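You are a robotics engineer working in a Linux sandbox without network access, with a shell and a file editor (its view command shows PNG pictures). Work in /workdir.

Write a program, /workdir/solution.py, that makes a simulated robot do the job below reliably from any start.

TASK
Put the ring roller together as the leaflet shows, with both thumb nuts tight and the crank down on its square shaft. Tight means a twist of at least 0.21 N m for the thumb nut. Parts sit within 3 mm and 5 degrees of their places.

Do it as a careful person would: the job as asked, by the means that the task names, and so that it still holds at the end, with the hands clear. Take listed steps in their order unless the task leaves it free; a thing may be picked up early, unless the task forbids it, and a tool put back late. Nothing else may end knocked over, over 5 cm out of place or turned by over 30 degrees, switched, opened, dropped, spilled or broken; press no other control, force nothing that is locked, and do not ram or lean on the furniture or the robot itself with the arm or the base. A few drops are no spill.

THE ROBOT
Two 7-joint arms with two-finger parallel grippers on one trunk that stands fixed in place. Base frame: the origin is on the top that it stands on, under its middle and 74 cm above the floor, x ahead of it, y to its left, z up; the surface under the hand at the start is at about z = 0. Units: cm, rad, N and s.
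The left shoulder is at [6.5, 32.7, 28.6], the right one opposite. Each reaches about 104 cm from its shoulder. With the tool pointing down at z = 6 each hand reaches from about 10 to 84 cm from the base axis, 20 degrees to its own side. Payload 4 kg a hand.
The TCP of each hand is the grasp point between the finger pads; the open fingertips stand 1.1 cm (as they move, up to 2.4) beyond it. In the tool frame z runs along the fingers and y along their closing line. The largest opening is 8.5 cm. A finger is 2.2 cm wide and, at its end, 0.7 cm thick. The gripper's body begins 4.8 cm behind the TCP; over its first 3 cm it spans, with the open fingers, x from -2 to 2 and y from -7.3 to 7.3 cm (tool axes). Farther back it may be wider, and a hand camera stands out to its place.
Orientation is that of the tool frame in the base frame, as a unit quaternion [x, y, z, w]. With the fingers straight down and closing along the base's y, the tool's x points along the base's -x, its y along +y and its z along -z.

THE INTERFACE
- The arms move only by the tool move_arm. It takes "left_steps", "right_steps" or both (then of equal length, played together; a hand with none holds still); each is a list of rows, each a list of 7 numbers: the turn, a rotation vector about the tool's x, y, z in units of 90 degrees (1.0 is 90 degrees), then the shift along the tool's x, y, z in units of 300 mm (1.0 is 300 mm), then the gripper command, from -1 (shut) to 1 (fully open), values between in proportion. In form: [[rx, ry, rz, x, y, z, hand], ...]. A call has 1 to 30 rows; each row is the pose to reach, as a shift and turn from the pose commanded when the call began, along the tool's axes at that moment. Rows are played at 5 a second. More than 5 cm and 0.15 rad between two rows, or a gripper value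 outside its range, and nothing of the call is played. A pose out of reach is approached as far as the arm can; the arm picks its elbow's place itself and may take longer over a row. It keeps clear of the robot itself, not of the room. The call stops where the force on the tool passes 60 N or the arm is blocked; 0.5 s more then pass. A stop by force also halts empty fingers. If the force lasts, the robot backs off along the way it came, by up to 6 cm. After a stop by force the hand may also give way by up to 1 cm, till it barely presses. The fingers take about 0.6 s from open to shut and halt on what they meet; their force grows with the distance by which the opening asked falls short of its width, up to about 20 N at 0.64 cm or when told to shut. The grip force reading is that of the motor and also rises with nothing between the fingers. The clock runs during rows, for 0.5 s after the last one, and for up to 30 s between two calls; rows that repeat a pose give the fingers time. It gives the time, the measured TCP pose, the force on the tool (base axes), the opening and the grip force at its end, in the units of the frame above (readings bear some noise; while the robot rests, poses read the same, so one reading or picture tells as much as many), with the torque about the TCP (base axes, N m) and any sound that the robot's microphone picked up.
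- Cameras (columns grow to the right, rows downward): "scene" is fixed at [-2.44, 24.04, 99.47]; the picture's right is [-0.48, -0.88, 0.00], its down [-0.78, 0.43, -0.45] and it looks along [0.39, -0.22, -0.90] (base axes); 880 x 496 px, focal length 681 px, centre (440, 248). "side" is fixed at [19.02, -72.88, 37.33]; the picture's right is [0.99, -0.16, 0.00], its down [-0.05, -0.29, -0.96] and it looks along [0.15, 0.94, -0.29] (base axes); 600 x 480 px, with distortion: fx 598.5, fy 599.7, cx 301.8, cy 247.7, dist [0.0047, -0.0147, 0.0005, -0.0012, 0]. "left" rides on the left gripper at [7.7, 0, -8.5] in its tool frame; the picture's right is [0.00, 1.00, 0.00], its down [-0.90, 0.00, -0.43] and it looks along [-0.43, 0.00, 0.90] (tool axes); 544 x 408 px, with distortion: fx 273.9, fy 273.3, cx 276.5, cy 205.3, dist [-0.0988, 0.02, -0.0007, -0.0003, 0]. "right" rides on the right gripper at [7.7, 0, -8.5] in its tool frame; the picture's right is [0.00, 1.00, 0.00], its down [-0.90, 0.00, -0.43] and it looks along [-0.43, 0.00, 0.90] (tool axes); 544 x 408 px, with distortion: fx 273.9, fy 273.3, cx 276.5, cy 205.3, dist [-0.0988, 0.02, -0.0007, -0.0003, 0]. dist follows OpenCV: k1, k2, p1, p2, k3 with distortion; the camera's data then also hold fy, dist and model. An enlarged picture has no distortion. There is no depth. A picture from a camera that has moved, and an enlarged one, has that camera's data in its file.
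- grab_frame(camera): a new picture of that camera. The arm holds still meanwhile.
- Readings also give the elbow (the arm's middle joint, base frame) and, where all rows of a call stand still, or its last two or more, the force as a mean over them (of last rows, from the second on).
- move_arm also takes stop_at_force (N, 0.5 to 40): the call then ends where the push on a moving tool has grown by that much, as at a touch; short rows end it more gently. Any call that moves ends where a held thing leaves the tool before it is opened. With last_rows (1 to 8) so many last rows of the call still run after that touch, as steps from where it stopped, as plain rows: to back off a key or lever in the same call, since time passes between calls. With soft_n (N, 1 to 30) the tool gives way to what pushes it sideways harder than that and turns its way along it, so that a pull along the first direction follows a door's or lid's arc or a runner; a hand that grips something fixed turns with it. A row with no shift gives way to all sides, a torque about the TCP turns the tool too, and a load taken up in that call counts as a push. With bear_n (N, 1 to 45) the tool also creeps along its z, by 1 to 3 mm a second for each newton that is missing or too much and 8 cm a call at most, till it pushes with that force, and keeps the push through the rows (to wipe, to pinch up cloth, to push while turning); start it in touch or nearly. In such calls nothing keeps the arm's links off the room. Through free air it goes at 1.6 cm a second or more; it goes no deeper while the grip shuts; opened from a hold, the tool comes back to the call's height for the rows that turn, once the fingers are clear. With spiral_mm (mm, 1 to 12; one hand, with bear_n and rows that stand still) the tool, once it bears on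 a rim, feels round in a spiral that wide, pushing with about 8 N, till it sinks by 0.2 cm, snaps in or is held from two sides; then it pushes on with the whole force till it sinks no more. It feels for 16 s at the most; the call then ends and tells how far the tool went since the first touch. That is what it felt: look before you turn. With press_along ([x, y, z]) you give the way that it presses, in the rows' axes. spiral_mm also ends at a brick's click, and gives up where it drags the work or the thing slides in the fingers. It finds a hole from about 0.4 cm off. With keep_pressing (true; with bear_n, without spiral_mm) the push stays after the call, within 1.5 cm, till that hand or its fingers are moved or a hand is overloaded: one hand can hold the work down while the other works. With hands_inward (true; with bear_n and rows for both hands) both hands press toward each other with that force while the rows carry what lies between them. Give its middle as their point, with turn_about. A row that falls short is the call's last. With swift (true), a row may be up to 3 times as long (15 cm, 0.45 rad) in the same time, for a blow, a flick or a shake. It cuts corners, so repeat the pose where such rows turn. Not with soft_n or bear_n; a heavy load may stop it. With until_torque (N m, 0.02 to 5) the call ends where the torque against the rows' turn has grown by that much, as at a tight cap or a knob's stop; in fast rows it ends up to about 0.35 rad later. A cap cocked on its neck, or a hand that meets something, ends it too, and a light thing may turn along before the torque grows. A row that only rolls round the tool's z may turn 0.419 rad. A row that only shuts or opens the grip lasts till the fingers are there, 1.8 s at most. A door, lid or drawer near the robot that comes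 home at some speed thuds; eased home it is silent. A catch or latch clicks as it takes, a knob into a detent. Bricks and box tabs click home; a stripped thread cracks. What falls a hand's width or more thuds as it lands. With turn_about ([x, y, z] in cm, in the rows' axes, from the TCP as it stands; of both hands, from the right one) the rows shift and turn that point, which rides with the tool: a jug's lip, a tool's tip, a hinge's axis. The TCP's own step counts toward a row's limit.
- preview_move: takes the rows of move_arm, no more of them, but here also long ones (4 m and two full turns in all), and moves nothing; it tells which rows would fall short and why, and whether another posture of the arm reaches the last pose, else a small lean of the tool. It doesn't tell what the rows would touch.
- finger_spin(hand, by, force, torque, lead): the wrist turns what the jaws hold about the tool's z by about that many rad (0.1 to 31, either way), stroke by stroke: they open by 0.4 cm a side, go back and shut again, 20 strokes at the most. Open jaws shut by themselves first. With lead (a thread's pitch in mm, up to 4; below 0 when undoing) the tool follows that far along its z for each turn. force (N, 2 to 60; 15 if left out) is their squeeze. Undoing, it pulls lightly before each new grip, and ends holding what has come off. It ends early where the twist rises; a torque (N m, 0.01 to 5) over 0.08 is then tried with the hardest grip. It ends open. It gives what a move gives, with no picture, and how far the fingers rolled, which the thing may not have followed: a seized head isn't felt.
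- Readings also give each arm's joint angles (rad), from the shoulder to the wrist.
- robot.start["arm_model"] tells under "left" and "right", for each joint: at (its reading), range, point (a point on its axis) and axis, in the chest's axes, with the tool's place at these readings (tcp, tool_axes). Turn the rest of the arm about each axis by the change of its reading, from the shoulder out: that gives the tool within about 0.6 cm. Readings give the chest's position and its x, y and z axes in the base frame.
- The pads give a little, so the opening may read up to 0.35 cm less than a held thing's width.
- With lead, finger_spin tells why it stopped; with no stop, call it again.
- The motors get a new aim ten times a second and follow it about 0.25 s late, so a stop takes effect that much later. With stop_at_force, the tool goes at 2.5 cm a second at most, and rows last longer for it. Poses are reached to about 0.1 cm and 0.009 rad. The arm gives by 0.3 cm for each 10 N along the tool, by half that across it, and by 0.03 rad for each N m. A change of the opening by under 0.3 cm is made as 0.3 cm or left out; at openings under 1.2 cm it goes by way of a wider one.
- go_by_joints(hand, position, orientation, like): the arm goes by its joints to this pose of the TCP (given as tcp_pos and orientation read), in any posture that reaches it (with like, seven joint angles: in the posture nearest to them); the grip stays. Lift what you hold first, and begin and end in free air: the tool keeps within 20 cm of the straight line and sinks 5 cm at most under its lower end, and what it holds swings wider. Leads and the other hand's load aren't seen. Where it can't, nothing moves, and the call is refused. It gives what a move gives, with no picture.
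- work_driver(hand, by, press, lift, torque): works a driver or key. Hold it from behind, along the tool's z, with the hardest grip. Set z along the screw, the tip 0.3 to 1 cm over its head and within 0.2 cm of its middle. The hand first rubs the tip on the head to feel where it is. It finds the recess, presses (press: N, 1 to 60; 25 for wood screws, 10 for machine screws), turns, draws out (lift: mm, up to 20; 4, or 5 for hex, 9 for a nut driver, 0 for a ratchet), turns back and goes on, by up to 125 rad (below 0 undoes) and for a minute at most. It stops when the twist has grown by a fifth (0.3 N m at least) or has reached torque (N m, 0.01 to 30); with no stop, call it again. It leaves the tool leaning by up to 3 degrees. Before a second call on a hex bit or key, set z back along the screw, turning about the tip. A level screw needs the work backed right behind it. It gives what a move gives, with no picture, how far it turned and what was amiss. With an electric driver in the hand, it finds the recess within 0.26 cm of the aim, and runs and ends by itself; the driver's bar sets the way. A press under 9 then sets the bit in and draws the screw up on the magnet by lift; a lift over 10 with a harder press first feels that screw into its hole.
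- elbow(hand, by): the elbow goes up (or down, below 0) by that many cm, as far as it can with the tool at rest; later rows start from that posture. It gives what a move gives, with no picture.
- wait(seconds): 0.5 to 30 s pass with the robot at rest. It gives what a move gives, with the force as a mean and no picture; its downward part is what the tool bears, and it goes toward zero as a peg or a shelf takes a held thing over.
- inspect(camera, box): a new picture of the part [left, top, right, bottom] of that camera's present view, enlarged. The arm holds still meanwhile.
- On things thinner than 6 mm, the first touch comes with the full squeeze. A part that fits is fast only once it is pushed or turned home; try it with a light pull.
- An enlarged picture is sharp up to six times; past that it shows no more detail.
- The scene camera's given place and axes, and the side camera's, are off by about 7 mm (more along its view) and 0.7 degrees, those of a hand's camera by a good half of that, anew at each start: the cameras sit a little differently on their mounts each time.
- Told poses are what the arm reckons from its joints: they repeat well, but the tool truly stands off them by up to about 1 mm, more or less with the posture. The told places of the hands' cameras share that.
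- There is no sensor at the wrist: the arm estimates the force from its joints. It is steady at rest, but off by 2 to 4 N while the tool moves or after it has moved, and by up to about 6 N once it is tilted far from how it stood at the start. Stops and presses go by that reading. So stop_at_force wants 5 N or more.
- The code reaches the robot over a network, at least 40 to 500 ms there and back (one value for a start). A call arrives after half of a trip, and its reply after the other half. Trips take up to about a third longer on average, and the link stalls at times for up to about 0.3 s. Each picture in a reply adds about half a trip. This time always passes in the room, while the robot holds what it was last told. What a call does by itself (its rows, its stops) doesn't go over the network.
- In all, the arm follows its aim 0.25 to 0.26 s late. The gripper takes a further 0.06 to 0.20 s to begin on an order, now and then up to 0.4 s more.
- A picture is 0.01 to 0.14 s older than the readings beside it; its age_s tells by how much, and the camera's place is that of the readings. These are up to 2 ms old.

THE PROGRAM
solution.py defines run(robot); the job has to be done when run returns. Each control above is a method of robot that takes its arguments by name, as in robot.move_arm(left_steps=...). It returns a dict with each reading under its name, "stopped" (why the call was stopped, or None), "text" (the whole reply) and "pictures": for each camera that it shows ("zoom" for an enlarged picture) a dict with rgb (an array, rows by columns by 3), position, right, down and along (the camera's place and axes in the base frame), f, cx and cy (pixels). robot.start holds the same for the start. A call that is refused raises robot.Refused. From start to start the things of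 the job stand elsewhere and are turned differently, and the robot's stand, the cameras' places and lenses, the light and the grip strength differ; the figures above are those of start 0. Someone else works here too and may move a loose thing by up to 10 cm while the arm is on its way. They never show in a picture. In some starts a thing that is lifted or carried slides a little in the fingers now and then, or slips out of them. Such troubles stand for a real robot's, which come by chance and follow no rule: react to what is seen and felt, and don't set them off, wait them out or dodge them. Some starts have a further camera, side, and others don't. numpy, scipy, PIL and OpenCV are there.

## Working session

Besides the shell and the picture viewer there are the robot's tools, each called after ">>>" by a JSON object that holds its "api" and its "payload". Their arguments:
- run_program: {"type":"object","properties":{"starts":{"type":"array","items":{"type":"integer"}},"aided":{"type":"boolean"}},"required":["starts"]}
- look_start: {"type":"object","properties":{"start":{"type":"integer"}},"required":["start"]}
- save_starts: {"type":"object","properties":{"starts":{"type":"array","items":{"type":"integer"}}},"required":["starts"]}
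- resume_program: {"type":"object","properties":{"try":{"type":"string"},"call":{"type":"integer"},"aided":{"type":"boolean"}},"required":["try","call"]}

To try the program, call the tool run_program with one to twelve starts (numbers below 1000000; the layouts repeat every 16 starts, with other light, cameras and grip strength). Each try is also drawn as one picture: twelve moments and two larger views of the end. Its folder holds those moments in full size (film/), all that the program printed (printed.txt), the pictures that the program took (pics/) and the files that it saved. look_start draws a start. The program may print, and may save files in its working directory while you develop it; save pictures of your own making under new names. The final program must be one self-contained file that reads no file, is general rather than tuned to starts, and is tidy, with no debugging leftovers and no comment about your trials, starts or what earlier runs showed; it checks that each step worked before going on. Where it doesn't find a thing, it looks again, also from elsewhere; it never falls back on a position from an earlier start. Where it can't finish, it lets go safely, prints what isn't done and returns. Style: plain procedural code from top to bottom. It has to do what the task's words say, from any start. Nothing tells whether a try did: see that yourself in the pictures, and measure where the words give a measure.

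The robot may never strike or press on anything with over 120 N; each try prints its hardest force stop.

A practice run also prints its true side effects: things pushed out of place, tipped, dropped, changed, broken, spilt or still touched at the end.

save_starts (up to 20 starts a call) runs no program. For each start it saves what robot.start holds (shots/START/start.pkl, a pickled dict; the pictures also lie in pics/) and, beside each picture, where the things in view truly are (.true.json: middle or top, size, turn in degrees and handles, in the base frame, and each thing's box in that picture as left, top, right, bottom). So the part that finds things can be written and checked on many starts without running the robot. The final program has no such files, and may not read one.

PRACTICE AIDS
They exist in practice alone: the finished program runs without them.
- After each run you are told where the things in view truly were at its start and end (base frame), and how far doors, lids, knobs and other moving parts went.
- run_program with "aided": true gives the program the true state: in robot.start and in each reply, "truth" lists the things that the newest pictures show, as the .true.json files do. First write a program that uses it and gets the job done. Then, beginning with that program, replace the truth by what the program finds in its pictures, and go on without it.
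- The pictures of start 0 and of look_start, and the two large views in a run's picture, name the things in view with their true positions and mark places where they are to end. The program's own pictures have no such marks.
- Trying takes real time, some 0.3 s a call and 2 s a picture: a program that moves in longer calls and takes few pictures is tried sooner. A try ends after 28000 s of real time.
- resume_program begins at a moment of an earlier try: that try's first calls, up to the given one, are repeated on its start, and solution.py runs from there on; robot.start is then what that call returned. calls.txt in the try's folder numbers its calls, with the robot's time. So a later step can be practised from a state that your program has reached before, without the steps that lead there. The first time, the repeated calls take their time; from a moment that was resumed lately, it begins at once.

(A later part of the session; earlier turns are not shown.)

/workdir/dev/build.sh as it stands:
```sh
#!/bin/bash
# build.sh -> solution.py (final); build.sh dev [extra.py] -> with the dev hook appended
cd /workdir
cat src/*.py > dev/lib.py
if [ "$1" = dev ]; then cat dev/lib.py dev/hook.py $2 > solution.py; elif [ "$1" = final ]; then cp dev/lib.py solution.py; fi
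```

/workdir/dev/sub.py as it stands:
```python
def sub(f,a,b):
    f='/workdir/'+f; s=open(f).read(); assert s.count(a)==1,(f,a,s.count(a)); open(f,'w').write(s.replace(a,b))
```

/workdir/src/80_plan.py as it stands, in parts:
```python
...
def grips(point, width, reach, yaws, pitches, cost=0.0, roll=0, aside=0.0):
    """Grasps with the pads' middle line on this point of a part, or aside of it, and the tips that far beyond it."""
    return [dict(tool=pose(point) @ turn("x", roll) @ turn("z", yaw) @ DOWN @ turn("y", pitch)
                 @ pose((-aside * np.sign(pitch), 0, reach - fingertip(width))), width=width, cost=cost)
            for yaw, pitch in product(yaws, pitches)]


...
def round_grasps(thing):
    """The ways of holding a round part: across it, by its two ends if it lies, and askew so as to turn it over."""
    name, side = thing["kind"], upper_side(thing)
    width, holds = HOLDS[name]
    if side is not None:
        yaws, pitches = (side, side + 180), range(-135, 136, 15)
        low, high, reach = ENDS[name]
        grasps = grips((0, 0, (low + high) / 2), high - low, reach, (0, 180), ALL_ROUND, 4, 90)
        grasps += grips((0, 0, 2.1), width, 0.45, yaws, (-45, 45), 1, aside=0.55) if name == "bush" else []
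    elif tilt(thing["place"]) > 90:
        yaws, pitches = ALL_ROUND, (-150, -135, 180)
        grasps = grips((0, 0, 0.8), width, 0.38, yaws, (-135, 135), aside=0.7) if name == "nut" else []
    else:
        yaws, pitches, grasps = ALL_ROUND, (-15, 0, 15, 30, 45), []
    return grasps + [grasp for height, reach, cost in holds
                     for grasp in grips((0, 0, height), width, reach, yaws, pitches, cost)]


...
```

```bash
cd /workdir && cat dev/t_nut2.py; cat dev/hook.py
```

```text
"""tool turn between last grip on the table and the start of run_down, for each nut; truth given by hand: run then (x,y,yaw) of nuts at start and end"""
from tools import *
def hd(r,h): return heading(pose(rotation=Rotation.from_quat(r[h+'_orientation']).as_matrix())@DOWN)
def go(d,starts,ends):
    R=records(d);L=open(f'/workdir/runs/{d}/log.txt').read().split('\n');import re
    n=0;ev=[]
    for l in L:
        m=re.search(r'\] #(\d+) ',l)
        if m: n=int(m[1])
        if '<close_on>' in l and 'True' in l: pick=n
        if '<lower_onto_seat>' in l and 'True' in l: low=n
        if '<run_down>' in l: ev.append((pick,low,n))
    for pick,low,n in ev:
        h=R[n+1][1]['hand'];a=R[pick][2];b=next(r for _,_,r in R[low::-1] if 'left_tcp_pos' in r)
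        s=min(starts,key=lambda t:norm(np.array(t[:2])-a[h+'_tcp_pos'][:2]));e=min(ends,key=lambda t:norm(np.array(t[:2])-b[h+'_tcp_pos'][:2]))
        ok=norm(np.array(s[:2])-a[h+'_tcp_pos'][:2])<1
        print(d,h,'total mod 360: %.0f'%((s[2]+hd(b,h)-hd(a,h)-e[2])%360) if ok else 'regripped','rolled',R[n+1][2]['fingers rolled'])
if __name__=='__main__':
    go('016_start83',[(43.5,30.9,-85),(22.1,28.1,-7)],[(28.2,.5,-32),(28.2,-8.5,-9)])
    go('016_start84',[(39.7,16.3,-147),(40,36.3,154)],[(28.2,-8.5,-62),(28.2,.5,-137)])
    go('016_start89',[(19.8,28.5,65),(31.1,42.7,-66)],[(28.2,11.5,162),(28.2,20.5,-71)])
    go('016_start90',[(39.3,5.7,-162),(4.7,8.5,134)],[(23.2,5.5,-79),(23.2,-3.5,-143)])


# ======================= DEV HOOK =======================
import pickle as _pk, time as _tm, sys as _sys, traceback as _tb
np.set_printoptions(suppress=True, linewidth=220, precision=2)
_LOG = []
_W = {}
def dlog(*a):
    line = '[%6.1f] ' % _W.get('clock', 0) + ' '.join(str(x) for x in a)
    _LOG.append(line)
    open('log.txt', 'a').write(line + '\n')
class _Rec:
    def __init__(self, robot):
        self._r = robot; self.start = robot.start; self.Refused = robot.Refused; self.n = 0
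        self.f = open('rec.pkl', 'wb'); self._save('start', {}, robot.start)
    def _save(self, name, kw, r):
        r = dict(r)
        if 'pictures' in r:
            r['pictures'] = {c: dict(p, rgb=cv2.imencode('.png', p['rgb'])[1]) for c, p in r['pictures'].items()}
        _pk.dump((name, kw, r), self.f); self.f.flush()
    def __getattr__(self, name):
        def call(**kw):
            try:
                r = getattr(self._r, name)(**kw)
            except self.Refused as e:
                dlog('REFUSED', name, e); self._save(name, kw, dict(refused=str(e))); raise
            self.n += 1
            if r.get('stopped'): r['text'] = r['text'].replace(r['stopped'], '')
            self._save(name, kw, r)
            _W['clock'] = r.get('clock', _W.get('clock', 0)); _W['truth'] = r.get('truth') or _W.get('truth')
            extra = [l for l in r['text'].split('\n') if l.strip() and not l.startswith(('left_', 'right_', 'chest', 'clock')) and 'joints allow a turn' not in l]
            h = 'left' if 'left_steps' in kw or kw.get('hand') == 'left' else 'right'
            if name == 'inspect':
                dlog('#%d' % self.n, 'inspect', kw)
            elif h + '_tcp_pos' in r:
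                dlog('#%d' % self.n, name, h, len(kw.get(h + '_steps', [])), {k: v for k, v in kw.items() if 'steps' not in k} or '', 'p', r[h + '_tcp_pos'], 'w', r[h + '_gripper_width'],
                     'F', r[h + '_force'], 'Mz', r[h + '_moment'][2], 'q', np.round(r[h + '_joint angles'], 1), (r['stopped'] or '')[:90], ' | '.join(extra)[:500])
            else:
                dlog('#%d' % self.n, name, ' | '.join(extra)[:400])
            return r
        return call
def _brief(t):
    return '%s%s t%.0f h%.0f q%.2f s%.2f' % (t['kind'], middle_of(t), tilt(t['place']), heading(t['place']), t['quality'], t.get('share', 0))
def _state(world):
    return {k: v for k, v in world.items() if k != 'robot'}
def _slim(x):
    if isinstance(x, dict): return {k: _slim(v) for k, v in x.items() if k not in ('shape', 'robot', 'pictures')}
    if isinstance(x, list): return [_slim(v) for v in x]
    return x
def _fat(x):
    if isinstance(x, dict):
        x = {k: _fat(v) for k, v in x.items()}
        if 'kind' in x: x['shape'] = SHAPES[x['kind']]
    if isinstance(x, list): return [_fat(v) for v in x]
    return x
def _trace(name, after=None):
    f = globals()[name]
    def g(*a, **k):
        t0 = _tm.process_time(); r = f(*a, **k)
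        dlog('  <' + name + '>', 'cpu %.1f' % (_tm.process_time() - t0), after(r, *a, **k) if after else r)
        return r
    globals()[name] = g
_wake = wake
def wake(robot):
    _W['world'] = _wake(_Rec(robot)); return _W['world']
_trace('search', lambda r, *a: [_brief(t) for t in r])
_se = settle
def settle(*a):
    r = _se(*a)
    if r['quality'] > .4 and r['share'] > .3 or _sys._getframe(1).f_code.co_name == 'notice': dlog('  <settle>', _sys._getframe(1).f_code.co_name, _brief(r))
    return r
_trace('find_leaflet', lambda r, *a: _brief(r))
_trace('calibrate', lambda r, w: (r, w['plate'][:3, 3], heading(w['plate']), {c: untwist(e) * (57, 57, 57, 1, 1, 1) for c, e in w['mount_error'].items()}))
_trace('survey', lambda r, w, n: [_brief(t) for t in w['things'] if t['kind'] in n])
_trace('best_plan', lambda p, w, t, *a: p and '%s %s c%.1f open%.1f w%.1f g%s tilt %.0f/%.0f goal%s t%.0f h%.0f' % (t['kind'], p['hand'], p['cost'], p['opening'] or 0, p['width'], p['grasp'][:3, 3],
       tilt(t['place'] @ p['grasp'] @ DOWN), tilt(p['goal'] @ p['grasp'] @ DOWN), p['goal'][:3, 3], tilt(p['goal']), heading(p['goal'])))
_trace('plate_shift', lambda r, w, *a: untwist(inv(w['plate']) @ r @ w['plate']) * (57, 57, 57, 1, 1, 1))
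_trace('offset', lambda r, g, p: (np.array(r), (inv(g) @ p)[:2, 3], 'h %.1f' % heading(inv(g) @ p)))
_trace('confirm', lambda r, w, p: (r, _brief(p)))
for _n in ('pick', 'close_on', 'lower_onto_seat', 'set_aside', 'set_down', 'run_down', 'tighten', 'turn_crank'): _trace(_n)
_trace('read_square', lambda r, w, c: heading(inv(w['plate']) @ seated(w, 'drive')['place']))
_rd, _ti = run_down, tighten
def run_down(world):
    if not _W['cfg'].get('quick'): return _rd(world)
    n = world['held']; stroke(world, n['hand'], 1.2, .03); n['goal'] = raised(n['goal'], .83); return True
def tighten(world):
    return bool(_W['cfg'].get('quick')) or _ti(world)
_mh = measure_held
def measure_held(world):
    g = world['held']['grasp']; _W['sight'] = []; r = _mh(world)
    dlog('  <measure_held>', r, 'change in tool frame', untwist(inv(world['held']['grasp']) @ g) * (57, 57, 57, 1, 1, 1), np.array(_W['sight'])); return r
_si = sighting
def sighting(*a):
    r = _si(*a); _W.setdefault('sight', []).append(r['quality']); return r
_fp = fit_part
def fit_part(world, name, seat):
    k = next(i for i, (n, s) in enumerate(STEPS) if s is seat)
    if k < _W.get('skip', 0): return True
    if k >= _W.get('until', 99): return False
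    n = world['robot'].n
    _pk.dump((k, _slim(world)), open('w_%d.pkl' % n, 'wb'))
    dlog('=== STEP', k, name, 'after call', n); print('step', k, name, 'call', n, 'clock', _W.get('clock'))
    return _fp(world, name, seat)
_fly = fly
_RNG = np.random.default_rng()
def fly(world, hand, goal):
    h = world['held']; p = _W['cfg'].get('drop', 0); done = _W.setdefault('dropped', [])
    if not (h and h['hand'] == hand and p and h['kind'] not in done and h['kind'] in _W['cfg'].get('kinds', PARTS) and _RNG.random() < p): return _fly(world, hand, goal)
    done.append(h['kind']); T = tool_place(world, hand)
    rows = rows_between(T, route(world, hand, goal, tool_points(world, hand)), 4.5)[:26]
    k = int(_RNG.integers(1, len(rows) + 1)); rows = (rows + rows[-1:] * 3)[:k + 3]; st = steps(world, hand, rows)
    for r in st[k - 1:]: r[6] = min(1., 2 * (h['width'] + 2.5) / OPEN - 1)
    dlog('!!! DROP', h['kind'], 'at', rows[k][:3, 3])
    world['reading'] = world['robot'].move_arm(**{hand + '_steps': st}); grip(world, hand, 0)
    return False
_run = run
def run(robot):
    import json as _js, os as _os
    cfg = _js.load(open('/workdir/dev/cfg.json')) if _os.path.exists('/workdir/dev/cfg.json') else {}
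    _W['until'] = cfg.get('until', 99); _W['cfg'] = cfg; t0 = _tm.time()
    if robot.start.get('clock') != 0:
        k, w = _pk.load(open('/workdir/runs/' + cfg['resume'], 'rb')); w = _fat(w); w['robot'] = _Rec(robot); _W['world'] = w; _W['skip'] = k
        if 'left_tcp_pos' in robot.start: w['reading'] = robot.start
        w['robot'].n = int(cfg['resume'].split('_')[-1][:-4])
        globals().update(wake=lambda r: w, clear_view=lambda w: 0, find_bench=lambda w: 1, calibrate=lambda w: 1)
    try:
        _run(robot)
    finally:
        _pk.dump(_slim(_W['world']), open('world.pkl', 'wb')); print('clock', _W.get('clock'), 'real %.0f' % (_tm.time() - t0))
```

```bash
cd /workdir && python - <<'E'
import sys; sys.path.insert(0,'dev')
from sub import sub
sub('src/80_plan.py','grips((0, 0, 0.8), width, 0.38, yaws, (-135, 135), aside=0.7)','grips((0, 0, 0.8), width, 0.2, yaws, (-135, 135), aside=0.5)')
E
echo '{}' > dev/cfg.json; dev/build.sh dev; awk 'length>120' src/*.py; time python dev/t_drop.py 0 200 2>&1 | cut -c1-260 | tail -15
```

```text
OK  116 L3 bush st1 at [19. -3.] rel[-12.   1.] cpu 0: bush[19 -3]/l c12.0 t54/45 o1.4 ['LIMIT[-1.89  0.15  2.62 -0.43  0.89 -2.4 ]']
OK  120 L5 nut st1 at [23. 48.] rel[-8. 32.] cpu 6: nut[23 48]/l c35.5 t15/15 o2.0 ASIDE[21  4] t90 | nut[20  4]/r c8.4 t45/45 o2.0 ASIDE[22 -6] t0 | nut/l c0.9 t0/0 o2.0 ['LIMIT[ 1.46  0.17  2.62 -0.13  0.93  2.39]']
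BAD 123 L0 nut st2 at [22. 20.] rel[-9. 14.] cpu 58: nut[22 20]/r c48.2 t0/0 o2.0 ASIDE[20 18] t180 | nut[20 18]/r c48.0 t0/0 o2.0 ASIDE[20 18] t180 | nut[20 18]/r c48.0 t0/0 o2.0 ASIDE[20 18] t180 | nut[20 18]/r c48.0 t0/0 o2.0 ASIDE[20 18] t180 | nut[20 18]/
BAD 132 L13 bush st1 at [29.  9.] rel[-2. 13.] cpu 1:  []
OK  137 L7 nut st1 at [ 23. -11.] rel[-8. -7.] cpu 3: nut[ 23 -11]/l c10.2 t45/45 o0.9 ASIDE[ 26 -20] t0 | nut/l c1.0 t0/0 o2.0 ['LIMIT[-1.49  0.26  2.58  0.58  0.89 -0.1 ]']
OK  143 L14 roller st1 at [ 18. -17.] rel[-0.  9.] cpu 0: roller[ 18 -17]/l c7.8 t45/45 o1.4 ['LIMIT[-1.53  0.21  2.58  0.74  0.91 -0.02]']
OK  153 L11 crank st2 at [38. 13.] rel[  6. -13.] cpu 5: crank[38 13]/r c16.5 t31/61 o2.0 w2.3 ASIDE[20 -2] t14 | crank/l c2.9 t1/15 o2.0 w1.8 yaw-90 ['LIMIT[ 2.08  0.5   2.69 -0.18  0.83  2.46]']
BAD 157 L0 bush st1 at [49. 12.] rel[18.  6.] cpu 1:  []
BAD 159 L14 nut st1 at [ 17. -30.] rel[-2. -4.] cpu 0:  []
BAD 168 L6 bush st1 at [ 7. -2.] rel[-24.  -7.] cpu 50: bridge/l c0.1 t0/0 o2.0 ASIDE[ 19 -12] t0 | bridge/l c0.0 t0/0 o2.0 ASIDE[ 19 -12] t0 | bridge/l c0.0 t0/0 o2.0 ASIDE[ 19 -12] t0 | bridge/l c0.0 t0/0 o2.0 ASIDE[ 19 -12] t0 | bridge/l c0.0 t0/0 o2.0 ASID
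BAD 172 L5 bush st1 at [22. 25.] rel[-9.  9.] cpu 53: bush/r c0.3 t0/0 o2.0 ASIDE[18 16] t0 | bush/r c0.0 t0/0 o2.0 ASIDE[18 16] t0 | bush/r c0.0 t0/0 o2.0 ASIDE[18 16] t0 | bush/r c0.0 t0/0 o2.0 ASIDE[18 16] t0 | bush/r c0.0 t0/0 o2.0 ASIDE[18 16] t0 | bush/r
BAD 184 L5 bush st1 at [22. 23.] rel[-9.  7.] cpu 52: bush/r c0.3 t0/0 o2.0 ASIDE[18 16] t0 | bush/r c0.0 t0/0 o2.0 ASIDE[18 16] t0 | bush/r c0.0 t0/0 o2.0 ASIDE[18 16] t0 | bush/r c0.0 t0/0 o2.0 ASIDE[18 16] t0 | bush/r c0.0 t0/0 o2.0 ASIDE[18 16] t0 | bush/r
OK  190 L4 drive st1 at [ 47. -23.] rel[ 16. -19.] cpu 0: drive[ 47 -23]/r c12.2 t45/45 o0.9 yaw150 ['LIMIT[0.12 1.08 0.23 0.24 2.59 0.33]']
OK  192 L13 nut st1 at [23. 43.] rel[-9. 47.] cpu 5: nut[23 43]/l c35.1 t30/30 o2.0 ASIDE[25 24] t90 | nut[18 14]/r c7.7 t45/45 o2.0 ASIDE[18 14] t0 | nut/r c0.8 t0/0 o2.0 ['LIMIT[ 1.77  0.17  2.73 -0.35  0.85  2.5 ]']
{('bush', 1): '51/56', ('crank', 1): '7/7', ('crank', 2): '9/9', ('crank', 3): '9/9', ('drive', 1): '20/20', ('nut', 1): '34/39', ('nut', 2): '32/33', ('roller', 1): '27/27'}
real	6m59.973s
user	13m19.839s
sys	0m0.474s
```

```bash
cd /workdir && for r in 97 110; do grep -h "finger_spin" runs/022_start$r/log.txt | cut -c1-420; done; grep -il "crack" runs/022_*/log.txt runs/016_*/log.txt
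```

```text
[ 352.8] #197 finger_spin left 0 {'hand': 'left', 'by': 13, 'lead': 1.5, 'torque': 0.42} p [28.29, 0.56, 9.01] w 4.59 F [-0.9, 0.5, 0.0] Mz 0.13 q [ 1.   0.5  0.1  2.  -0.   0.6  0.9] the twist at the wrist rose to the torque asked for fingers rolled: 2.059 | strokes: 3 | stopped: 
[ 543.8] #252 finger_spin left 0 {'hand': 'left', 'by': 13, 'lead': 1.5, 'torque': 0.42} p [28.39, -8.6, 8.88] w 4.56 F [0.0, -0.2, 0.4] Mz -0.06 q [ 1.1  0.6  0.   1.7  0.   0.8 -0.2]  fingers rolled: 6.283 | strokes: 11
[ 566.0] #253 finger_spin left 0 {'hand': 'left', 'by': 13, 'lead': 1.5, 'torque': 0.38} p [28.23, -8.52, 8.87] w 4.47 F [-0.4, 0.1, 0.5] Mz 0.03 q [ 0.9  0.7 -0.3  1.7  0.3  0.8  0.7] the twist at the wrist rose to the torque asked for fingers rolled: 1.169 | strokes: 4 | stopped: 
[ 409.9] #191 finger_spin left 0 {'hand': 'left', 'by': 13, 'lead': 1.5, 'torque': 0.42} p [21.89, -30.51, 8.87] w 4.56 F [-0.4, 0.6, 0.4] Mz 0.17 q [ 1.2  1.  -0.3  0.9  0.2  1.2  1.5] the twist at the wrist rose to the torque asked for fingers rolled: 11.188 | strokes: 8 | stopped: 
[ 627.6] #261 finger_spin left 0 {'hand': 'left', 'by': 13, 'lead': 1.5, 'torque': 0.42} p [21.79, -21.51, 8.88] w 4.56 F [-0.1, 2.0, -0.2] Mz 0.07 q [ 1.1  0.8 -0.3  1.3  0.3  1.   0.7]  fingers rolled: 11.833 | strokes: 9
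[ 639.1] #262 finger_spin left 0 {'hand': 'left', 'by': 13, 'lead': 1.5, 'torque': 0.38} p [21.82, -21.47, 8.87] w 4.49 F [0.8, 1.2, 0.0] Mz -0.04 q [ 1.1  0.8 -0.3  1.3  0.3  1.   0.7] the twist at the wrist rose to the torque asked for fingers rolled: 0.035 | strokes: 2 | stopped: 
```

```bash
cd /workdir; ls runs/022_start107 | head -30; ls runs | tail -25; ls dev; ls -la *.py *.bak 2>/dev/null
```

```text
calls.txt
film
film.png
log.txt
pics
printed.txt
rec.pkl
solution.py
w_116.pkl
w_131.pkl
w_146.pkl
w_215.pkl
w_229.pkl
w_33.pkl
w_394.pkl
w_67.pkl
w_82.pkl
w_99.pkl
world.pkl
018_start64
018_start66
018_start67
018_start68
018_start70
018_start77
019_start77
020_start70
021_start70
022_start101
022_start102
022_start103
022_start104
022_start107
022_start108
022_start109
022_start110
022_start111
022_start96
022_start97
022_start98
026_start104
027_start104
028_start107
029_start107
__pycache__
build.sh
cfg.json
cls.py
colstat.py
dims.py
dims1.py
dims2.py
dims3.py
dims4.py
hook.py
leaf.py
leaf2.py
leafcases.pkl
leafcases2.pkl
lg
lib.py
m0.py
mk_worlds.py
odd
pics.py
rect.py
replay.py
src_before_tidy
sub.py
t_align.py
t_c2.py
t_c3.py
t_crank.py
t_dbg.py
t_drop.py
t_dry.py
t_flip.py
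t_hand.py
t_leaf.py
t_leaf2.py
t_leaf3.py
t_leaf4.py
t_leaf5.py
t_leaf6.py
t_logic.py
t_noise.py
t_nut.py
t_nut2.py
t_plan.py
t_q.py
t_r.py
t_s1.py
t_scene.py
t_search.py
t_thick.py
t_tr.py
t_v.py
t_w.py
t_w2.py
t_w3.py
tools.py
worlds.pkl
x_joints.py
x_survey.py
x_zooms.py
-rw-r--r-- 1 agent agent   822 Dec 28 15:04 mont.py
-rw-r--r-- 1 agent agent 93932 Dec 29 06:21 solution.py
-rw-r--r-- 1 agent agent   769 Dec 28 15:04 truth_table.py
```

```bash
cd /workdir && cat dev/t_logic.py; cat src/60_motion.py
```

```text
from tools import *
W=pickle.load(open('/workdir/dev/worlds.pkl','rb'))
class Fake:
    def __init__(s,w): s.w=w;s.rows=0;s.bad=[]
    def move_arm(s,**kw):
        w=s.w;h='left' if 'left_steps' in kw else 'right';rows=np.array(kw[h+'_steps']);T=tool_place(w,h);prev=np.eye(4);P=[]
        assert len(rows)<=30
        for r in rows:
            D=twist(r[:6]*np.repeat([np.pi/2,30],3));e=untwist(inv(prev)@D);assert norm(e[:3])<.15 and norm(e[3:])<5,e;prev=D;P.append(T@D)
        J=joints(w,h,P);lim=np.array([2.9,2.1,2.52,3,2.03,3.0])
        if (np.abs(J)>lim).any() or J[:,2].min()<.05: s.bad.append('LIMIT%s'%np.round(J[(np.abs(J)/lim).max(1).argmax()],2))
        s.rows+=len(rows)+2.5;T=P[-1];wd=(rows[-1,6]+1)*4.25
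        if wd<.01: wd=s.width
        return dict(w['reading'],**{h+'_tcp_pos':T[:3,3],h+'_orientation':Rotation.from_matrix(T[:3,:3]).as_quat(),h+'_gripper_width':wd,h+'_joint angles':as_read(w,h,J[-1])},stopped=None)
lib.wound_up=lambda *a:0;lib.survey=lambda *a:None;lib.look=lambda *a:None;lib.notice=lambda *a:None;lib.plate_shift=lambda *a:np.eye(4);lib.run_down=lib.tighten=lambda *a:True;lib.read_square=lambda *a:None
def mh(w):
    h=w['held'];h['place']=tool_place(w,h['hand'])@inv(h['grasp']);return True
lib.measure_held=mh
def cf(w,p): w['things'].append(dict(p,place=p['goal'],seated=True));return True
lib.confirm=cf
co=lib.close_on
def close(w,t,p):
    w['robot'].width=p['width'];aside=norm(p['goal'][:2,3]-w['plate'][:2,3])>7
    J=joints(w,p['hand'],[t['place']@p['grasp'],p['goal']@p['grasp']])
    out.append('%s%s/%s c%.1f t%.0f/%.0f o%.1f%s%s'%(t['kind'],'' if p['cost']<4.5 else np.round(middle_of(t)[:2]).astype(int),p['hand'][0],p['cost'],tilt(t['place']@p['grasp']@DOWN),tilt(p['goal']@p['grasp']@DOWN),p['opening']-p['width'],' w%.1f'%p['width'] if t['kind']=='crank' else '',
       ' ASIDE%s t%.0f'%(np.round(p['goal'][:2,3]).astype(int),tilt(p['goal'])) if aside else ' yaw%.0f'%heading(inv(w['plate'])@p['goal']) if t['kind'] in('crank','drive') else ''))
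    return co(w,t,p)
lib.close_on=close
for s in map(int,sys.argv[1:] or range(16)):
    w=fat(W[s]);w['robot']=Fake(w);w['undone']=[];out=[];t0=time.process_time()
    for name,seat in STEPS:
        if not lib.fit_part(w,name,seat): out.append('FAILED '+name);break
    else: out.append('turn %s'%lib.turn_crank(w))
    print(s,'cpu %.0f rows %.0f'%(time.process_time()-t0,w['robot'].rows),' | '.join(out),w['robot'].bad)
# ---------------------------------------------------------------- moving the arms

DOWN = turn("y", 180)
HIGH = 32.5
MAP_CORNER, MAP_CELL, MAP_SIZE = np.array([-40.0, -110.0]), 0.2, (700, 1100)


def joints(world, hand, places):
    """The joint angles that reach these tool places with the elbow up, the third joint at zero left out."""
    places = np.reshape(places, (-1, 4, 4))
    wrist = places[:, :3, 3] - WRIST * places[:, :3, 2] - world["shoulder"][hand]
    span = norm(wrist, axis=1)
    swing = np.arctan2(wrist[:, 1], wrist[:, 0])
    elbow = np.arccos(np.clip((span ** 2 - UPPER_ARM ** 2 - FOREARM ** 2) / (2 * UPPER_ARM * FOREARM), -1, 1))
    lean = np.arccos(wrist[:, 2] / span) - np.arctan2(FOREARM * np.sin(elbow), UPPER_ARM + FOREARM * np.cos(elbow))
    rest = Rotation.from_euler("ZY", np.c_[swing, lean + elbow]).inv().as_matrix() @ places[:, :3, :3] * (-1, -1, 1)
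    side = np.where(rest[:, 0, 2] >= 0, 1, -1)
    twisted = np.arctan2(side * rest[:, 1, 2], side * rest[:, 0, 2])
    bend = side * np.arccos(np.clip(rest[:, 2, 2], -1, 1))
    roll = np.arctan2(side * rest[:, 2, 1], -side * rest[:, 2, 0])
    return np.c_[swing, lean, elbow, twisted, bend, roll]


def tool_axes(angles):
    forearm = Rotation.from_euler("ZY", np.c_[angles[:, 0], angles[:, 1] + angles[:, 2]])
    return (forearm * Rotation.from_euler("ZYZ", angles[:, 3:] + (0, 0, np.pi))).as_matrix()


def joints_now(world, hand):
    """The joint angles for where the tool is, with the wrist rolled as far as it really is, even past half a turn."""
    angles = joints(world, hand, tool_place(world, hand))[0]
    roll = world["reading"][hand + "_joint angles"][6] * np.sign(world["shoulder"][hand][1])
    angles[5] = np.unwrap([roll, angles[5]])[1]
    return angles


def as_read(world, hand, angles):
    """What the seven joints read at these angles with the elbow up; the two arms are mirror images."""
    side = np.sign(world["shoulder"][hand][1])
    return np.insert(angles, 2, 0) * (-side, 1, 0, 1, side, 1, side)


def wound_up(world, hand):
    """By how many rad the arm has strayed from its posture with the elbow up."""
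    return np.abs(world["reading"][hand + "_joint angles"] - as_read(world, hand, joints_now(world, hand))).max()


def strain(world, hand, places):
    """A cost that grows as the arm nears a straight wrist or its joints' limits, and is infinite at those."""
    angles = joints(world, hand, places)
    swing, _, elbow, twisted, bend, roll = np.abs(angles).T
    nearness = np.c_[ramp(swing, 1.6, 2.4), ramp(elbow, 2.2, 2.48), ramp(-elbow, -0.8, -0.3), ramp(bend, 1.6, 1.98),
                     ramp(roll, 1.7, 2.8)]
    costs = 2 * (nearness ** 2).sum(1) + 0.4 * twisted + 3 * ramp(-angles[:, 4], -0.5, 0)
    return np.where(nearness.max(1) < 1, costs, np.inf)


def feet(world):
    """Where the two arms and the mast stand on the table."""
    return [shoulder[:2] for shoulder in world["shoulder"].values()] + [np.zeros(2)]


def height_map(things, margins, columns=()):
    """Maps of how high the things, the wall and the robot's columns stand, each widened by one of the margins."""
    pieces = [carried(thing["place"], piece["corners"]) for thing in things for piece in thing["shape"]["solids"]]
    pieces += [ring(COLUMN, 45, *at) for at in columns]
    for thing in things:
        if thing["kind"] == "leaflet":
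            square = pose(carried(thing["place"], (25, 0, 0))) @ turn("z", 90 * round(heading(thing["place"]) / 90))
            pieces.append(carried(square, list(product((0, 40), (-150, 150), [50]))))
    heights = np.zeros(MAP_SIZE[::-1], np.float32)
    for corners in sorted(pieces, key=lambda corners: corners[:, 2].max()):
        fill_hull(heights, (corners[:, :2] - MAP_CORNER) / MAP_CELL, corners[:, 2].max())
    return [grown(heights, margin / MAP_CELL) for margin in margins]


def sunk(heights, place, points):
    """How far the deepest of these points lies under the height map when carried to this place."""
    points = carried(place, points)
    return (pick_pixels(heights, (points[:, :2] - MAP_CORNER) / MAP_CELL) - points[:, 2]).max()


def rows_between(start, path, step):
    """The path as evenly spaced places that are near enough together to be rows."""
    places = [start] + list(path)
    legs = [untwist(inv(a) @ b) for a, b in zip(places, places[1:])]
    times = np.cumsum([0] + [max(norm(leg[:3]) / 0.135, norm(leg[3:]) / step, 1e-6) for leg in legs])
    rows = []
    for time in np.linspace(0, times[-1], int(np.ceil(times[-1])) + 1)[1:]:
        k = min(np.searchsorted(times, time, "right"), len(legs)) - 1
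        rows.append(places[k] @ twist(legs[k] * (time - times[k]) / (times[k + 1] - times[k])))
    return rows


def steps(world, hand, places):
    """These tool places as rows for move_arm."""
    back, units = inv(tool_place(world, hand)), np.repeat([np.pi / 2, 30], 3)
    return [[*(untwist(back @ place) / units).tolist(), world["grip"][hand]] for place in places]


def set_grip(world, hand, width):
    world["grip"][hand] = float(np.clip(2 * width / OPEN - 1, -1, 1))


def move(world, hand, path, step=4.5, **options):
    """Takes the tool along the path; False if it was stopped, fell short or lost what it held."""
    rows = rows_between(tool_place(world, hand), path, step)
    while rows:
        now, rows = rows[:22], rows[22:]
        world["reading"] = world["robot"].move_arm(**{hand + "_steps": steps(world, hand, now)}, **options)
        error = untwist(inv(now[-1]) @ tool_place(world, hand))
        if world["reading"]["stopped"] or norm(error[:3]) > 0.06 or norm(error[3:]) > 0.8:
            return False
    return True


def grip(world, hand, width):
    set_grip(world, hand, width)
    move(world, hand, [tool_place(world, hand)])


def stroke(world, hand, angle, advance=0.0):
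    """Rolls the tool about its own axis by this many rad while it advances that far along it."""
    shares = np.linspace(0, 1, int(abs(angle) / 0.41) + 2)[1:]
    rows = [[0, 0, share * angle / (np.pi / 2), 0, 0, share * advance / 30, world["grip"][hand]] for share in shares]
    world["reading"] = world["robot"].move_arm(**{hand + "_steps": rows})


def wind_wrist(world, hand, roll):
    stroke(world, hand, roll - joints_now(world, hand)[5])


def eased(needs, slope):
    """The least values along a path that meet the needs and change no faster than the slope."""
    apart = np.abs(np.subtract.outer(np.arange(len(needs)), np.arange(len(needs))))
    return np.maximum((needs - slope * np.maximum(apart - 2, 0)).max(1), 0)


def route(world, hand, goal, points):
    """A path of tool places that never overwinds the wrist and takes these tool points clear of everything."""
    start, angles = tool_place(world, hand), np.vstack([joints_now(world, hand), joints(world, hand, goal)])
    wrists = np.array([carried(place, (0, 0, -WRIST)) for place in (start, goal)]) - world["shoulder"][hand]
    length = max(norm(wrists[1] - wrists[0]), norm((goal - start)[:3, 3]), 12 * np.abs(angles[1] - angles[0]).max())
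    count = int(length / 1.5) + 2
    line = np.linspace(*wrists, count)
    line[:, :2] *= np.maximum(min(32, *norm(wrists[:, :2], axis=1)) / norm(line[:, :2], axis=1, keepdims=True), 1)
    path = [pose(wrist + world["shoulder"][hand], axes) @ pose((0, 0, WRIST))
            for wrist, axes in zip(line, tool_axes(np.linspace(*angles, count)))]
    for foot in feet(world):
        away = unit(np.array([carried(place, (0, 0, -8))[:2] for place in path]) - foot)
        gaps = [(carried(place, points)[:, :2] - foot) @ np.c_[way, way[::-1] * (1, -1)]
                for place, way in zip(path, away)]
        needs = np.array([(COLUMN + 3 - gap[np.abs(gap[:, 1]) < COLUMN + 1, 0]).max(initial=0) for gap in gaps])
        needs = np.minimum(needs, 1.5 * np.minimum(np.arange(count), np.arange(count)[::-1]))
        path = [pose((*(way * push), 0)) @ place for place, way, push in zip(path, away, eased(needs, 1))]
    path = [start] + path + [goal]
    heights, = height_map(world["things"], [1.0])
    heights = np.maximum(heights, 1.5 if world["held"] else 7.5)
    needs = np.array([min(sunk(heights, place, points) + 2.5, 35) for place in path])
    return [raised(place, lift) for place, lift in zip(path, eased(needs, 1.5))] + [goal]


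def tool_points(world, hand):
    """Points on the hand and on what it holds, in the tool frame."""
    held = world["held"]
    if held and held["hand"] == hand:
        return np.vstack([hand_points(held["width"]), carried(inv(held["grasp"]), held["shape"]["marks"][:, :3])])
    return np.vstack([hand_points(OPEN), box_points(finger_boxes(3.0), 1.0) + (0, 0, 1)])


def fly(world, hand, goal):
    return move(world, hand, route(world, hand, goal, tool_points(world, hand)))


def lift(world, hand):
    """Takes the tool straight up till it is above all things, if need be with the wrist eased and the elbow raised."""
    for stuck in (False, True):
        if stuck:
            wind_wrist(world, hand, np.clip(joints_now(world, hand)[5], -1.5, 1.5))
            world["reading"] = world["robot"].elbow(hand=hand, by=30)
        tool = tool_place(world, hand)
        if tool[2, 3] > HIGH - 2 or move(world, hand, [raised(tool, HIGH - tool[2, 3])]):
            return True
    return False


def park(world, hand):
    """Takes the arm out to its side, by its joints if it has wound itself up; False if it doesn't get there."""
    side = np.sign(world["shoulder"][hand][1])
    place = pose((*world["shoulder"][hand][:2] + (14, 31 * side), HIGH)) @ turn("z", 180 + 65 * side) @ DOWN
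    for _ in range(2):
        if world["parked"][hand]:
            break
        fly(world, hand, place)
        if lift(world, hand) and wound_up(world, hand) > 1.3:
            with suppress(world["robot"].Refused):
                world["reading"] = world["robot"].go_by_joints(
                    hand=hand, like=as_read(world, hand, joints(world, hand, place)[0]).tolist(),
                    position=place[:3, 3].tolist(), orientation=Rotation.from_matrix(place[:3, :3]).as_quat().tolist())
        world["parked"][hand] = norm((tool_place(world, hand) - place)[:3, 3]) < 10
    return world["parked"][hand]


def park_both(world):
    for hand in HANDS:
        park(world, hand)


def travel(world, hand, goal):
    """Takes the tool over the things to a place in free air, the other arm having made way; False if it can't."""
    if not park(world, HANDS[hand == "left"]):
        return False
    if wound_up(world, hand) > 2.2 and not world["held"]:
        park(world, hand)
    world["parked"][hand] = False
    arrived = fly(world, hand, goal)
    if not arrived and wound_up(world, hand) > 1.3 and opening(world, hand) > 0.3:
        park(world, hand)
        world["parked"][hand] = False
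        arrived = fly(world, hand, goal)
    return arrived
```

```bash
cd /workdir && python - <<'E'
a=open('runs/022_start107/solution.py').read().split('# ======================= DEV HOOK')[0]
open('/tmp/old_lib.py','w').write(a)
E
diff /tmp/old_lib.py dev/lib.py | grep -v '^---' | cut -c1-170 | sed -n 1,220p
```

```text
719c719,720
<     return alike and norm(middle_of(other) - middle_of(seen)) < 1.4
>     reach = 0.8 * min(other["shape"]["radius"], seen["shape"]["radius"])
>     return alike and norm(middle_of(other) - middle_of(seen)) < reach
740,743c741,744
< def find_leaflet(views):
<     """The leaflet, by its three rows of three green pictures on pale paper, or None."""
<     green = [(y + dy, up + du) for y, up in product((-13.3, 0, 13.3), (3.3, 11.6, 21.7))
<              for dy, du in ((-3, 0), (3, 0.3), (-1.5, -1), (1, -0.7))]
> def leaflet_tests(view):
>     """For the leaflet's green pictures, its bare paper and the table round it: points, and a map of their match."""
>     pictures = [(y + dy, up + du) for y, up in product((-13.3, 0, 13.3), (3.3, 11.6, 21.7))
>                 for dy, du in ((-3, 0), (3, 0.3), (-1.5, -1), (1, -0.7))]
745,761c746,773
<     points = np.array([(up * np.sin(LEAFLET_LEAN), y, up * np.cos(LEAFLET_LEAN) + 0.3) for y, up in green + paper])
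<     maps = []
<     for view in views:
<         lean = cv2.GaussianBlur(view["paints"]["green"], (0, 0), view["f"] / 150)
<         pale = view["paints"]["steel"] * (1 - view["paints"]["dark"])
<         maps.append([(image * (view["covered"] == 0)).astype(np.float32) for image in (lean - 0.2, 0.5 * pale - lean)])
<     best, spans = np.array([25.0, 0, 0]), np.array([60.0, 70, 180])
<     for steps in ((2.5, 2.5, 10), (0.7, 0.7, 2.5), (0.25, 0.25, 0.8)):
<         xs, ys, angles = (np.arange(-span, span + step / 2, step) + at for at, span, step in zip(best, spans, steps))
<         shifts = np.array(list(product(xs, ys, [0])))
<         scores = np.zeros((len(angles), len(shifts)))
<         for (row, degrees), (view, images) in product(enumerate(angles), zip(views, maps)):
<             pixels = project(view, shifts[:, None] + carried(turn("z", degrees), points))
<             scores[row] += pick_pixels(images[0], pixels[:, :len(green)]).sum(1)
<             scores[row] += pick_pixels(images[1], pixels[:, len(green):]).sum(1)
<         row, column = np.unravel_index(scores.argmax(), scores.shape)
<         best, spans = np.r_[shifts[column, :2], angles[row]], 1.5 * np.array(steps)
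>     table = list(product((-23, 23), (0, 4, 8, 12))) + list(product(range(-18, 19, 6), [-2.5]))
>     green, steel, dark = (view["paints"][paint] for paint in ("green", "steel", "dark"))
>     patchy = green * ramp(cv2.GaussianBlur(green, (0, 0), view["f"] / 25), 0.55, 0.3)
>     shares = np.dstack([patchy, steel * (1 - dark), 1 - np.maximum(patchy, steel)])
>     shares = cv2.GaussianBlur(shares, (0, 0), view["f"] / 150) * (view["covered"] == 0)[..., None]
>     return [(view, np.array([(up * np.sin(LEAFLET_LEAN), y, up * np.cos(LEAFLET_LEAN) + 0.3) for y, up in spots]),
>              shares @ worth)
>             for spots, worth in ((pictures, (1, -0.2, -0.2)), (paper, (-1, 0.4, -0.3)), (table, (-0.5, -0.7, 0.1)))]
> 
> 
> def find_leaflet(views):
>     """The leaflet, by its three rows of three green pictures on pale paper; it stands facing the bench."""
>     tests = [test for view in views for test in leaflet_tests(view)]
> 
>     def ranked(middle, spans, steps):
>         xs, ys, angles = (np.arange(-span, span + step / 2, step) + at for at, span, step in zip(middle, spans, steps))
>         shifts, found = np.array(list(product(xs, ys, [0]))), []
>         for degrees in angles:
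>             facing = turn("z", degrees)
>             scores = -99.0 * (((25, 0, 0) - shifts) @ facing[:3, 0] > 0)
>             for view, points, match in tests:
>                 scores += pick_pixels(match, project(view, shifts[:, None] + carried(facing, points))).sum(1)
>             found += [(scores[k], (*shifts[k, :2], degrees)) for k in np.argsort(scores)[-3:]]
>         return sorted(found, reverse=True)
> 
>     rough = ranked((25, 0, 0), (60, 70, 175), (2.5, 2.5, 10))[:12]
>     _, best = max(ranked(start, (3.5, 3.5, 12.5), (0.7, 0.7, 2.5))[0] for _, start in rough)
>     score, best = ranked(best, (1, 1, 3.2), (0.25, 0.25, 0.8))[0]
763c775
<                 quality=scores.max())
>                 quality=score)
794,795c806,815
< def plain_posture(world, hand, place):
<     """What the seven joints read when the arm is at this place with its elbow up; the two arms are mirror images."""
> def joints_now(world, hand):
>     """The joint angles for where the tool is, with the wrist rolled as far as it really is, even past half a turn."""
>     angles = joints(world, hand, tool_place(world, hand))[0]
>     roll = world["reading"][hand + "_joint angles"][6] * np.sign(world["shoulder"][hand][1])
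>     angles[5] = np.unwrap([roll, angles[5]])[1]
>     return angles
> 
> 
> def as_read(world, hand, angles):
>     """What the seven joints read at these angles with the elbow up; the two arms are mirror images."""
797c817
<     return np.insert(joints(world, hand, place)[0], 2, 0) * (-side, 1, 0, 1, side, 1, side)
>     return np.insert(angles, 2, 0) * (-side, 1, 0, 1, side, 1, side)
801,802c821,822
<     """By how many rad the arm has strayed from its plain posture."""
<     return np.abs(world["reading"][hand + "_joint angles"] - plain_posture(world, hand, tool_place(world, hand))).max()
>     """By how many rad the arm has strayed from its posture with the elbow up."""
>     return np.abs(world["reading"][hand + "_joint angles"] - as_read(world, hand, joints_now(world, hand))).max()
878a899,909
> def stroke(world, hand, angle, advance=0.0):
>     """Rolls the tool about its own axis by this many rad while it advances that far along it."""
>     shares = np.linspace(0, 1, int(abs(angle) / 0.41) + 2)[1:]
>     rows = [[0, 0, share * angle / (np.pi / 2), 0, 0, share * advance / 30, world["grip"][hand]] for share in shares]
>     world["reading"] = world["robot"].move_arm(**{hand + "_steps": rows})
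> 
> 
> def wind_wrist(world, hand, roll):
>     stroke(world, hand, roll - joints_now(world, hand)[5])
> 
> 
885,887c916,918
< def route(world, hand, start, goal, points):
<     """A path of tool places that winds the wrist the short way and takes these tool points clear of everything."""
<     angles = joints(world, hand, [start, goal])
> def route(world, hand, goal, points):
>     """A path of tool places that never overwinds the wrist and takes these tool points clear of everything."""
>     start, angles = tool_place(world, hand), np.vstack([joints_now(world, hand), joints(world, hand, goal)])
918c949
<     return move(world, hand, route(world, hand, tool_place(world, hand), goal, tool_points(world, hand)))
>     return move(world, hand, route(world, hand, goal, tool_points(world, hand)))
922,924c953,961
<     """Takes the tool straight up till it is above all things."""
<     tool = tool_place(world, hand)
<     return tool[2, 3] > HIGH - 2 or move(world, hand, [raised(tool, HIGH - tool[2, 3])])
>     """Takes the tool straight up till it is above all things, if need be with the wrist eased and the elbow raised."""
>     for stuck in (False, True):
>         if stuck:
>             wind_wrist(world, hand, np.clip(joints_now(world, hand)[5], -1.5, 1.5))
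>             world["reading"] = world["robot"].elbow(hand=hand, by=30)
>         tool = tool_place(world, hand)
>         if tool[2, 3] > HIGH - 2 or move(world, hand, [raised(tool, HIGH - tool[2, 3])]):
>             return True
>     return False
928,930c965
<     """Takes the arm out to its side and, if it has wound itself up, by its joints back into the plain posture."""
<     if world["parked"][hand]:
<         return
>     """Takes the arm out to its side, by its joints if it has wound itself up; False if it doesn't get there."""
933,939c968,978
<     world["parked"][hand] = fly(world, hand, place)
<     if wound_up(world, hand) > 1.3 and lift(world, hand):
<         with suppress(world["robot"].Refused):
<             world["reading"] = world["robot"].go_by_joints(
<                 hand=hand, position=place[:3, 3].tolist(), like=plain_posture(world, hand, place).tolist(),
<                 orientation=Rotation.from_matrix(place[:3, :3]).as_quat().tolist())
<             world["parked"][hand] = not world["reading"]["stopped"]
>     for _ in range(2):
>         if world["parked"][hand]:
>             break
>         fly(world, hand, place)
>         if lift(world, hand) and wound_up(world, hand) > 1.3:
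>             with suppress(world["robot"].Refused):
>                 world["reading"] = world["robot"].go_by_joints(
>                     hand=hand, like=as_read(world, hand, joints(world, hand, place)[0]).tolist(),
>                     position=place[:3, 3].tolist(), orientation=Rotation.from_matrix(place[:3, :3]).as_quat().tolist())
>         world["parked"][hand] = norm((tool_place(world, hand) - place)[:3, 3]) < 10
>     return world["parked"][hand]
949c988,989
<     park(world, HANDS[hand == "left"])
>     if not park(world, HANDS[hand == "left"]):
>         return False
978a1019,1023
> def beyond_doubt(world, target=None):
>     """The things that are known too well for a new sighting to take their place."""
>     return [thing for thing in world["things"] if thing["seated"] or thing is target or thing["quality"] > 0.68]
> 
> 
996c1041,1044
<     world["things"] += search(view, SMALL_PAINTS, world["things"])
>     for seen in search(view, SMALL_PAINTS, beyond_doubt(world, target)):
>         rivals = [thing for thing in world["things"] if accounts_for(thing, seen)]
>         if all(seen["quality"] > thing["quality"] for thing in rivals):
>             world["things"] = without(world["things"], *rivals) + [seen]
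1010c1058
<             points = [on_level(whole, box[:2] + box[2:] / 2, 1.5) for box in patches(whole, paint, world["things"])]
>             points = [on_level(whole, box[:2] + box[2:] / 2, 1.5) for box in patches(whole, paint, beyond_doubt(world))]
1039c1087
<     change = np.abs(joints(world, hand, places) - joints(world, hand, tool_place(world, hand)))
>     change = np.abs(joints(world, hand, places) - joints_now(world, hand))
1072c1120
<     views = [look(world, "scene")]
>     views, plates = [look(world, "scene")], []
1074,1076c1122,1125
<         world["things"] = [find_leaflet(views)]
<         plates = search(views[-1], ["green"], world["things"])
<         if plates:
>         leaflet = find_leaflet(views)
>         world["things"] = [leaflet] * int(leaflet["quality"] > 6)
>         plates += search(views[-1], ["green"], world["things"])
>         if plates and world["things"]:
1559,1569d1607
< def stroke(world, hand, angle, advance=0.0):
<     """Rolls the tool about its own axis by this many rad while it advances that far along it."""
<     shares = np.linspace(0, 1, int(abs(angle) / 0.41) + 2)[1:]
<     rows = [[0, 0, share * angle / (np.pi / 2), 0, 0, share * advance / 30, world["grip"][hand]] for share in shares]
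<     world["reading"] = world["robot"].move_arm(**{hand + "_steps": rows})
< 
< 
< def wind_wrist(world, hand, roll):
<     stroke(world, hand, roll - joints(world, hand, tool_place(world, hand))[0, 5])
< 
< 
1626c1664
<     for _ in range(12):
>     for _ in range(20):
1704,1705d1741
< 
< 
```

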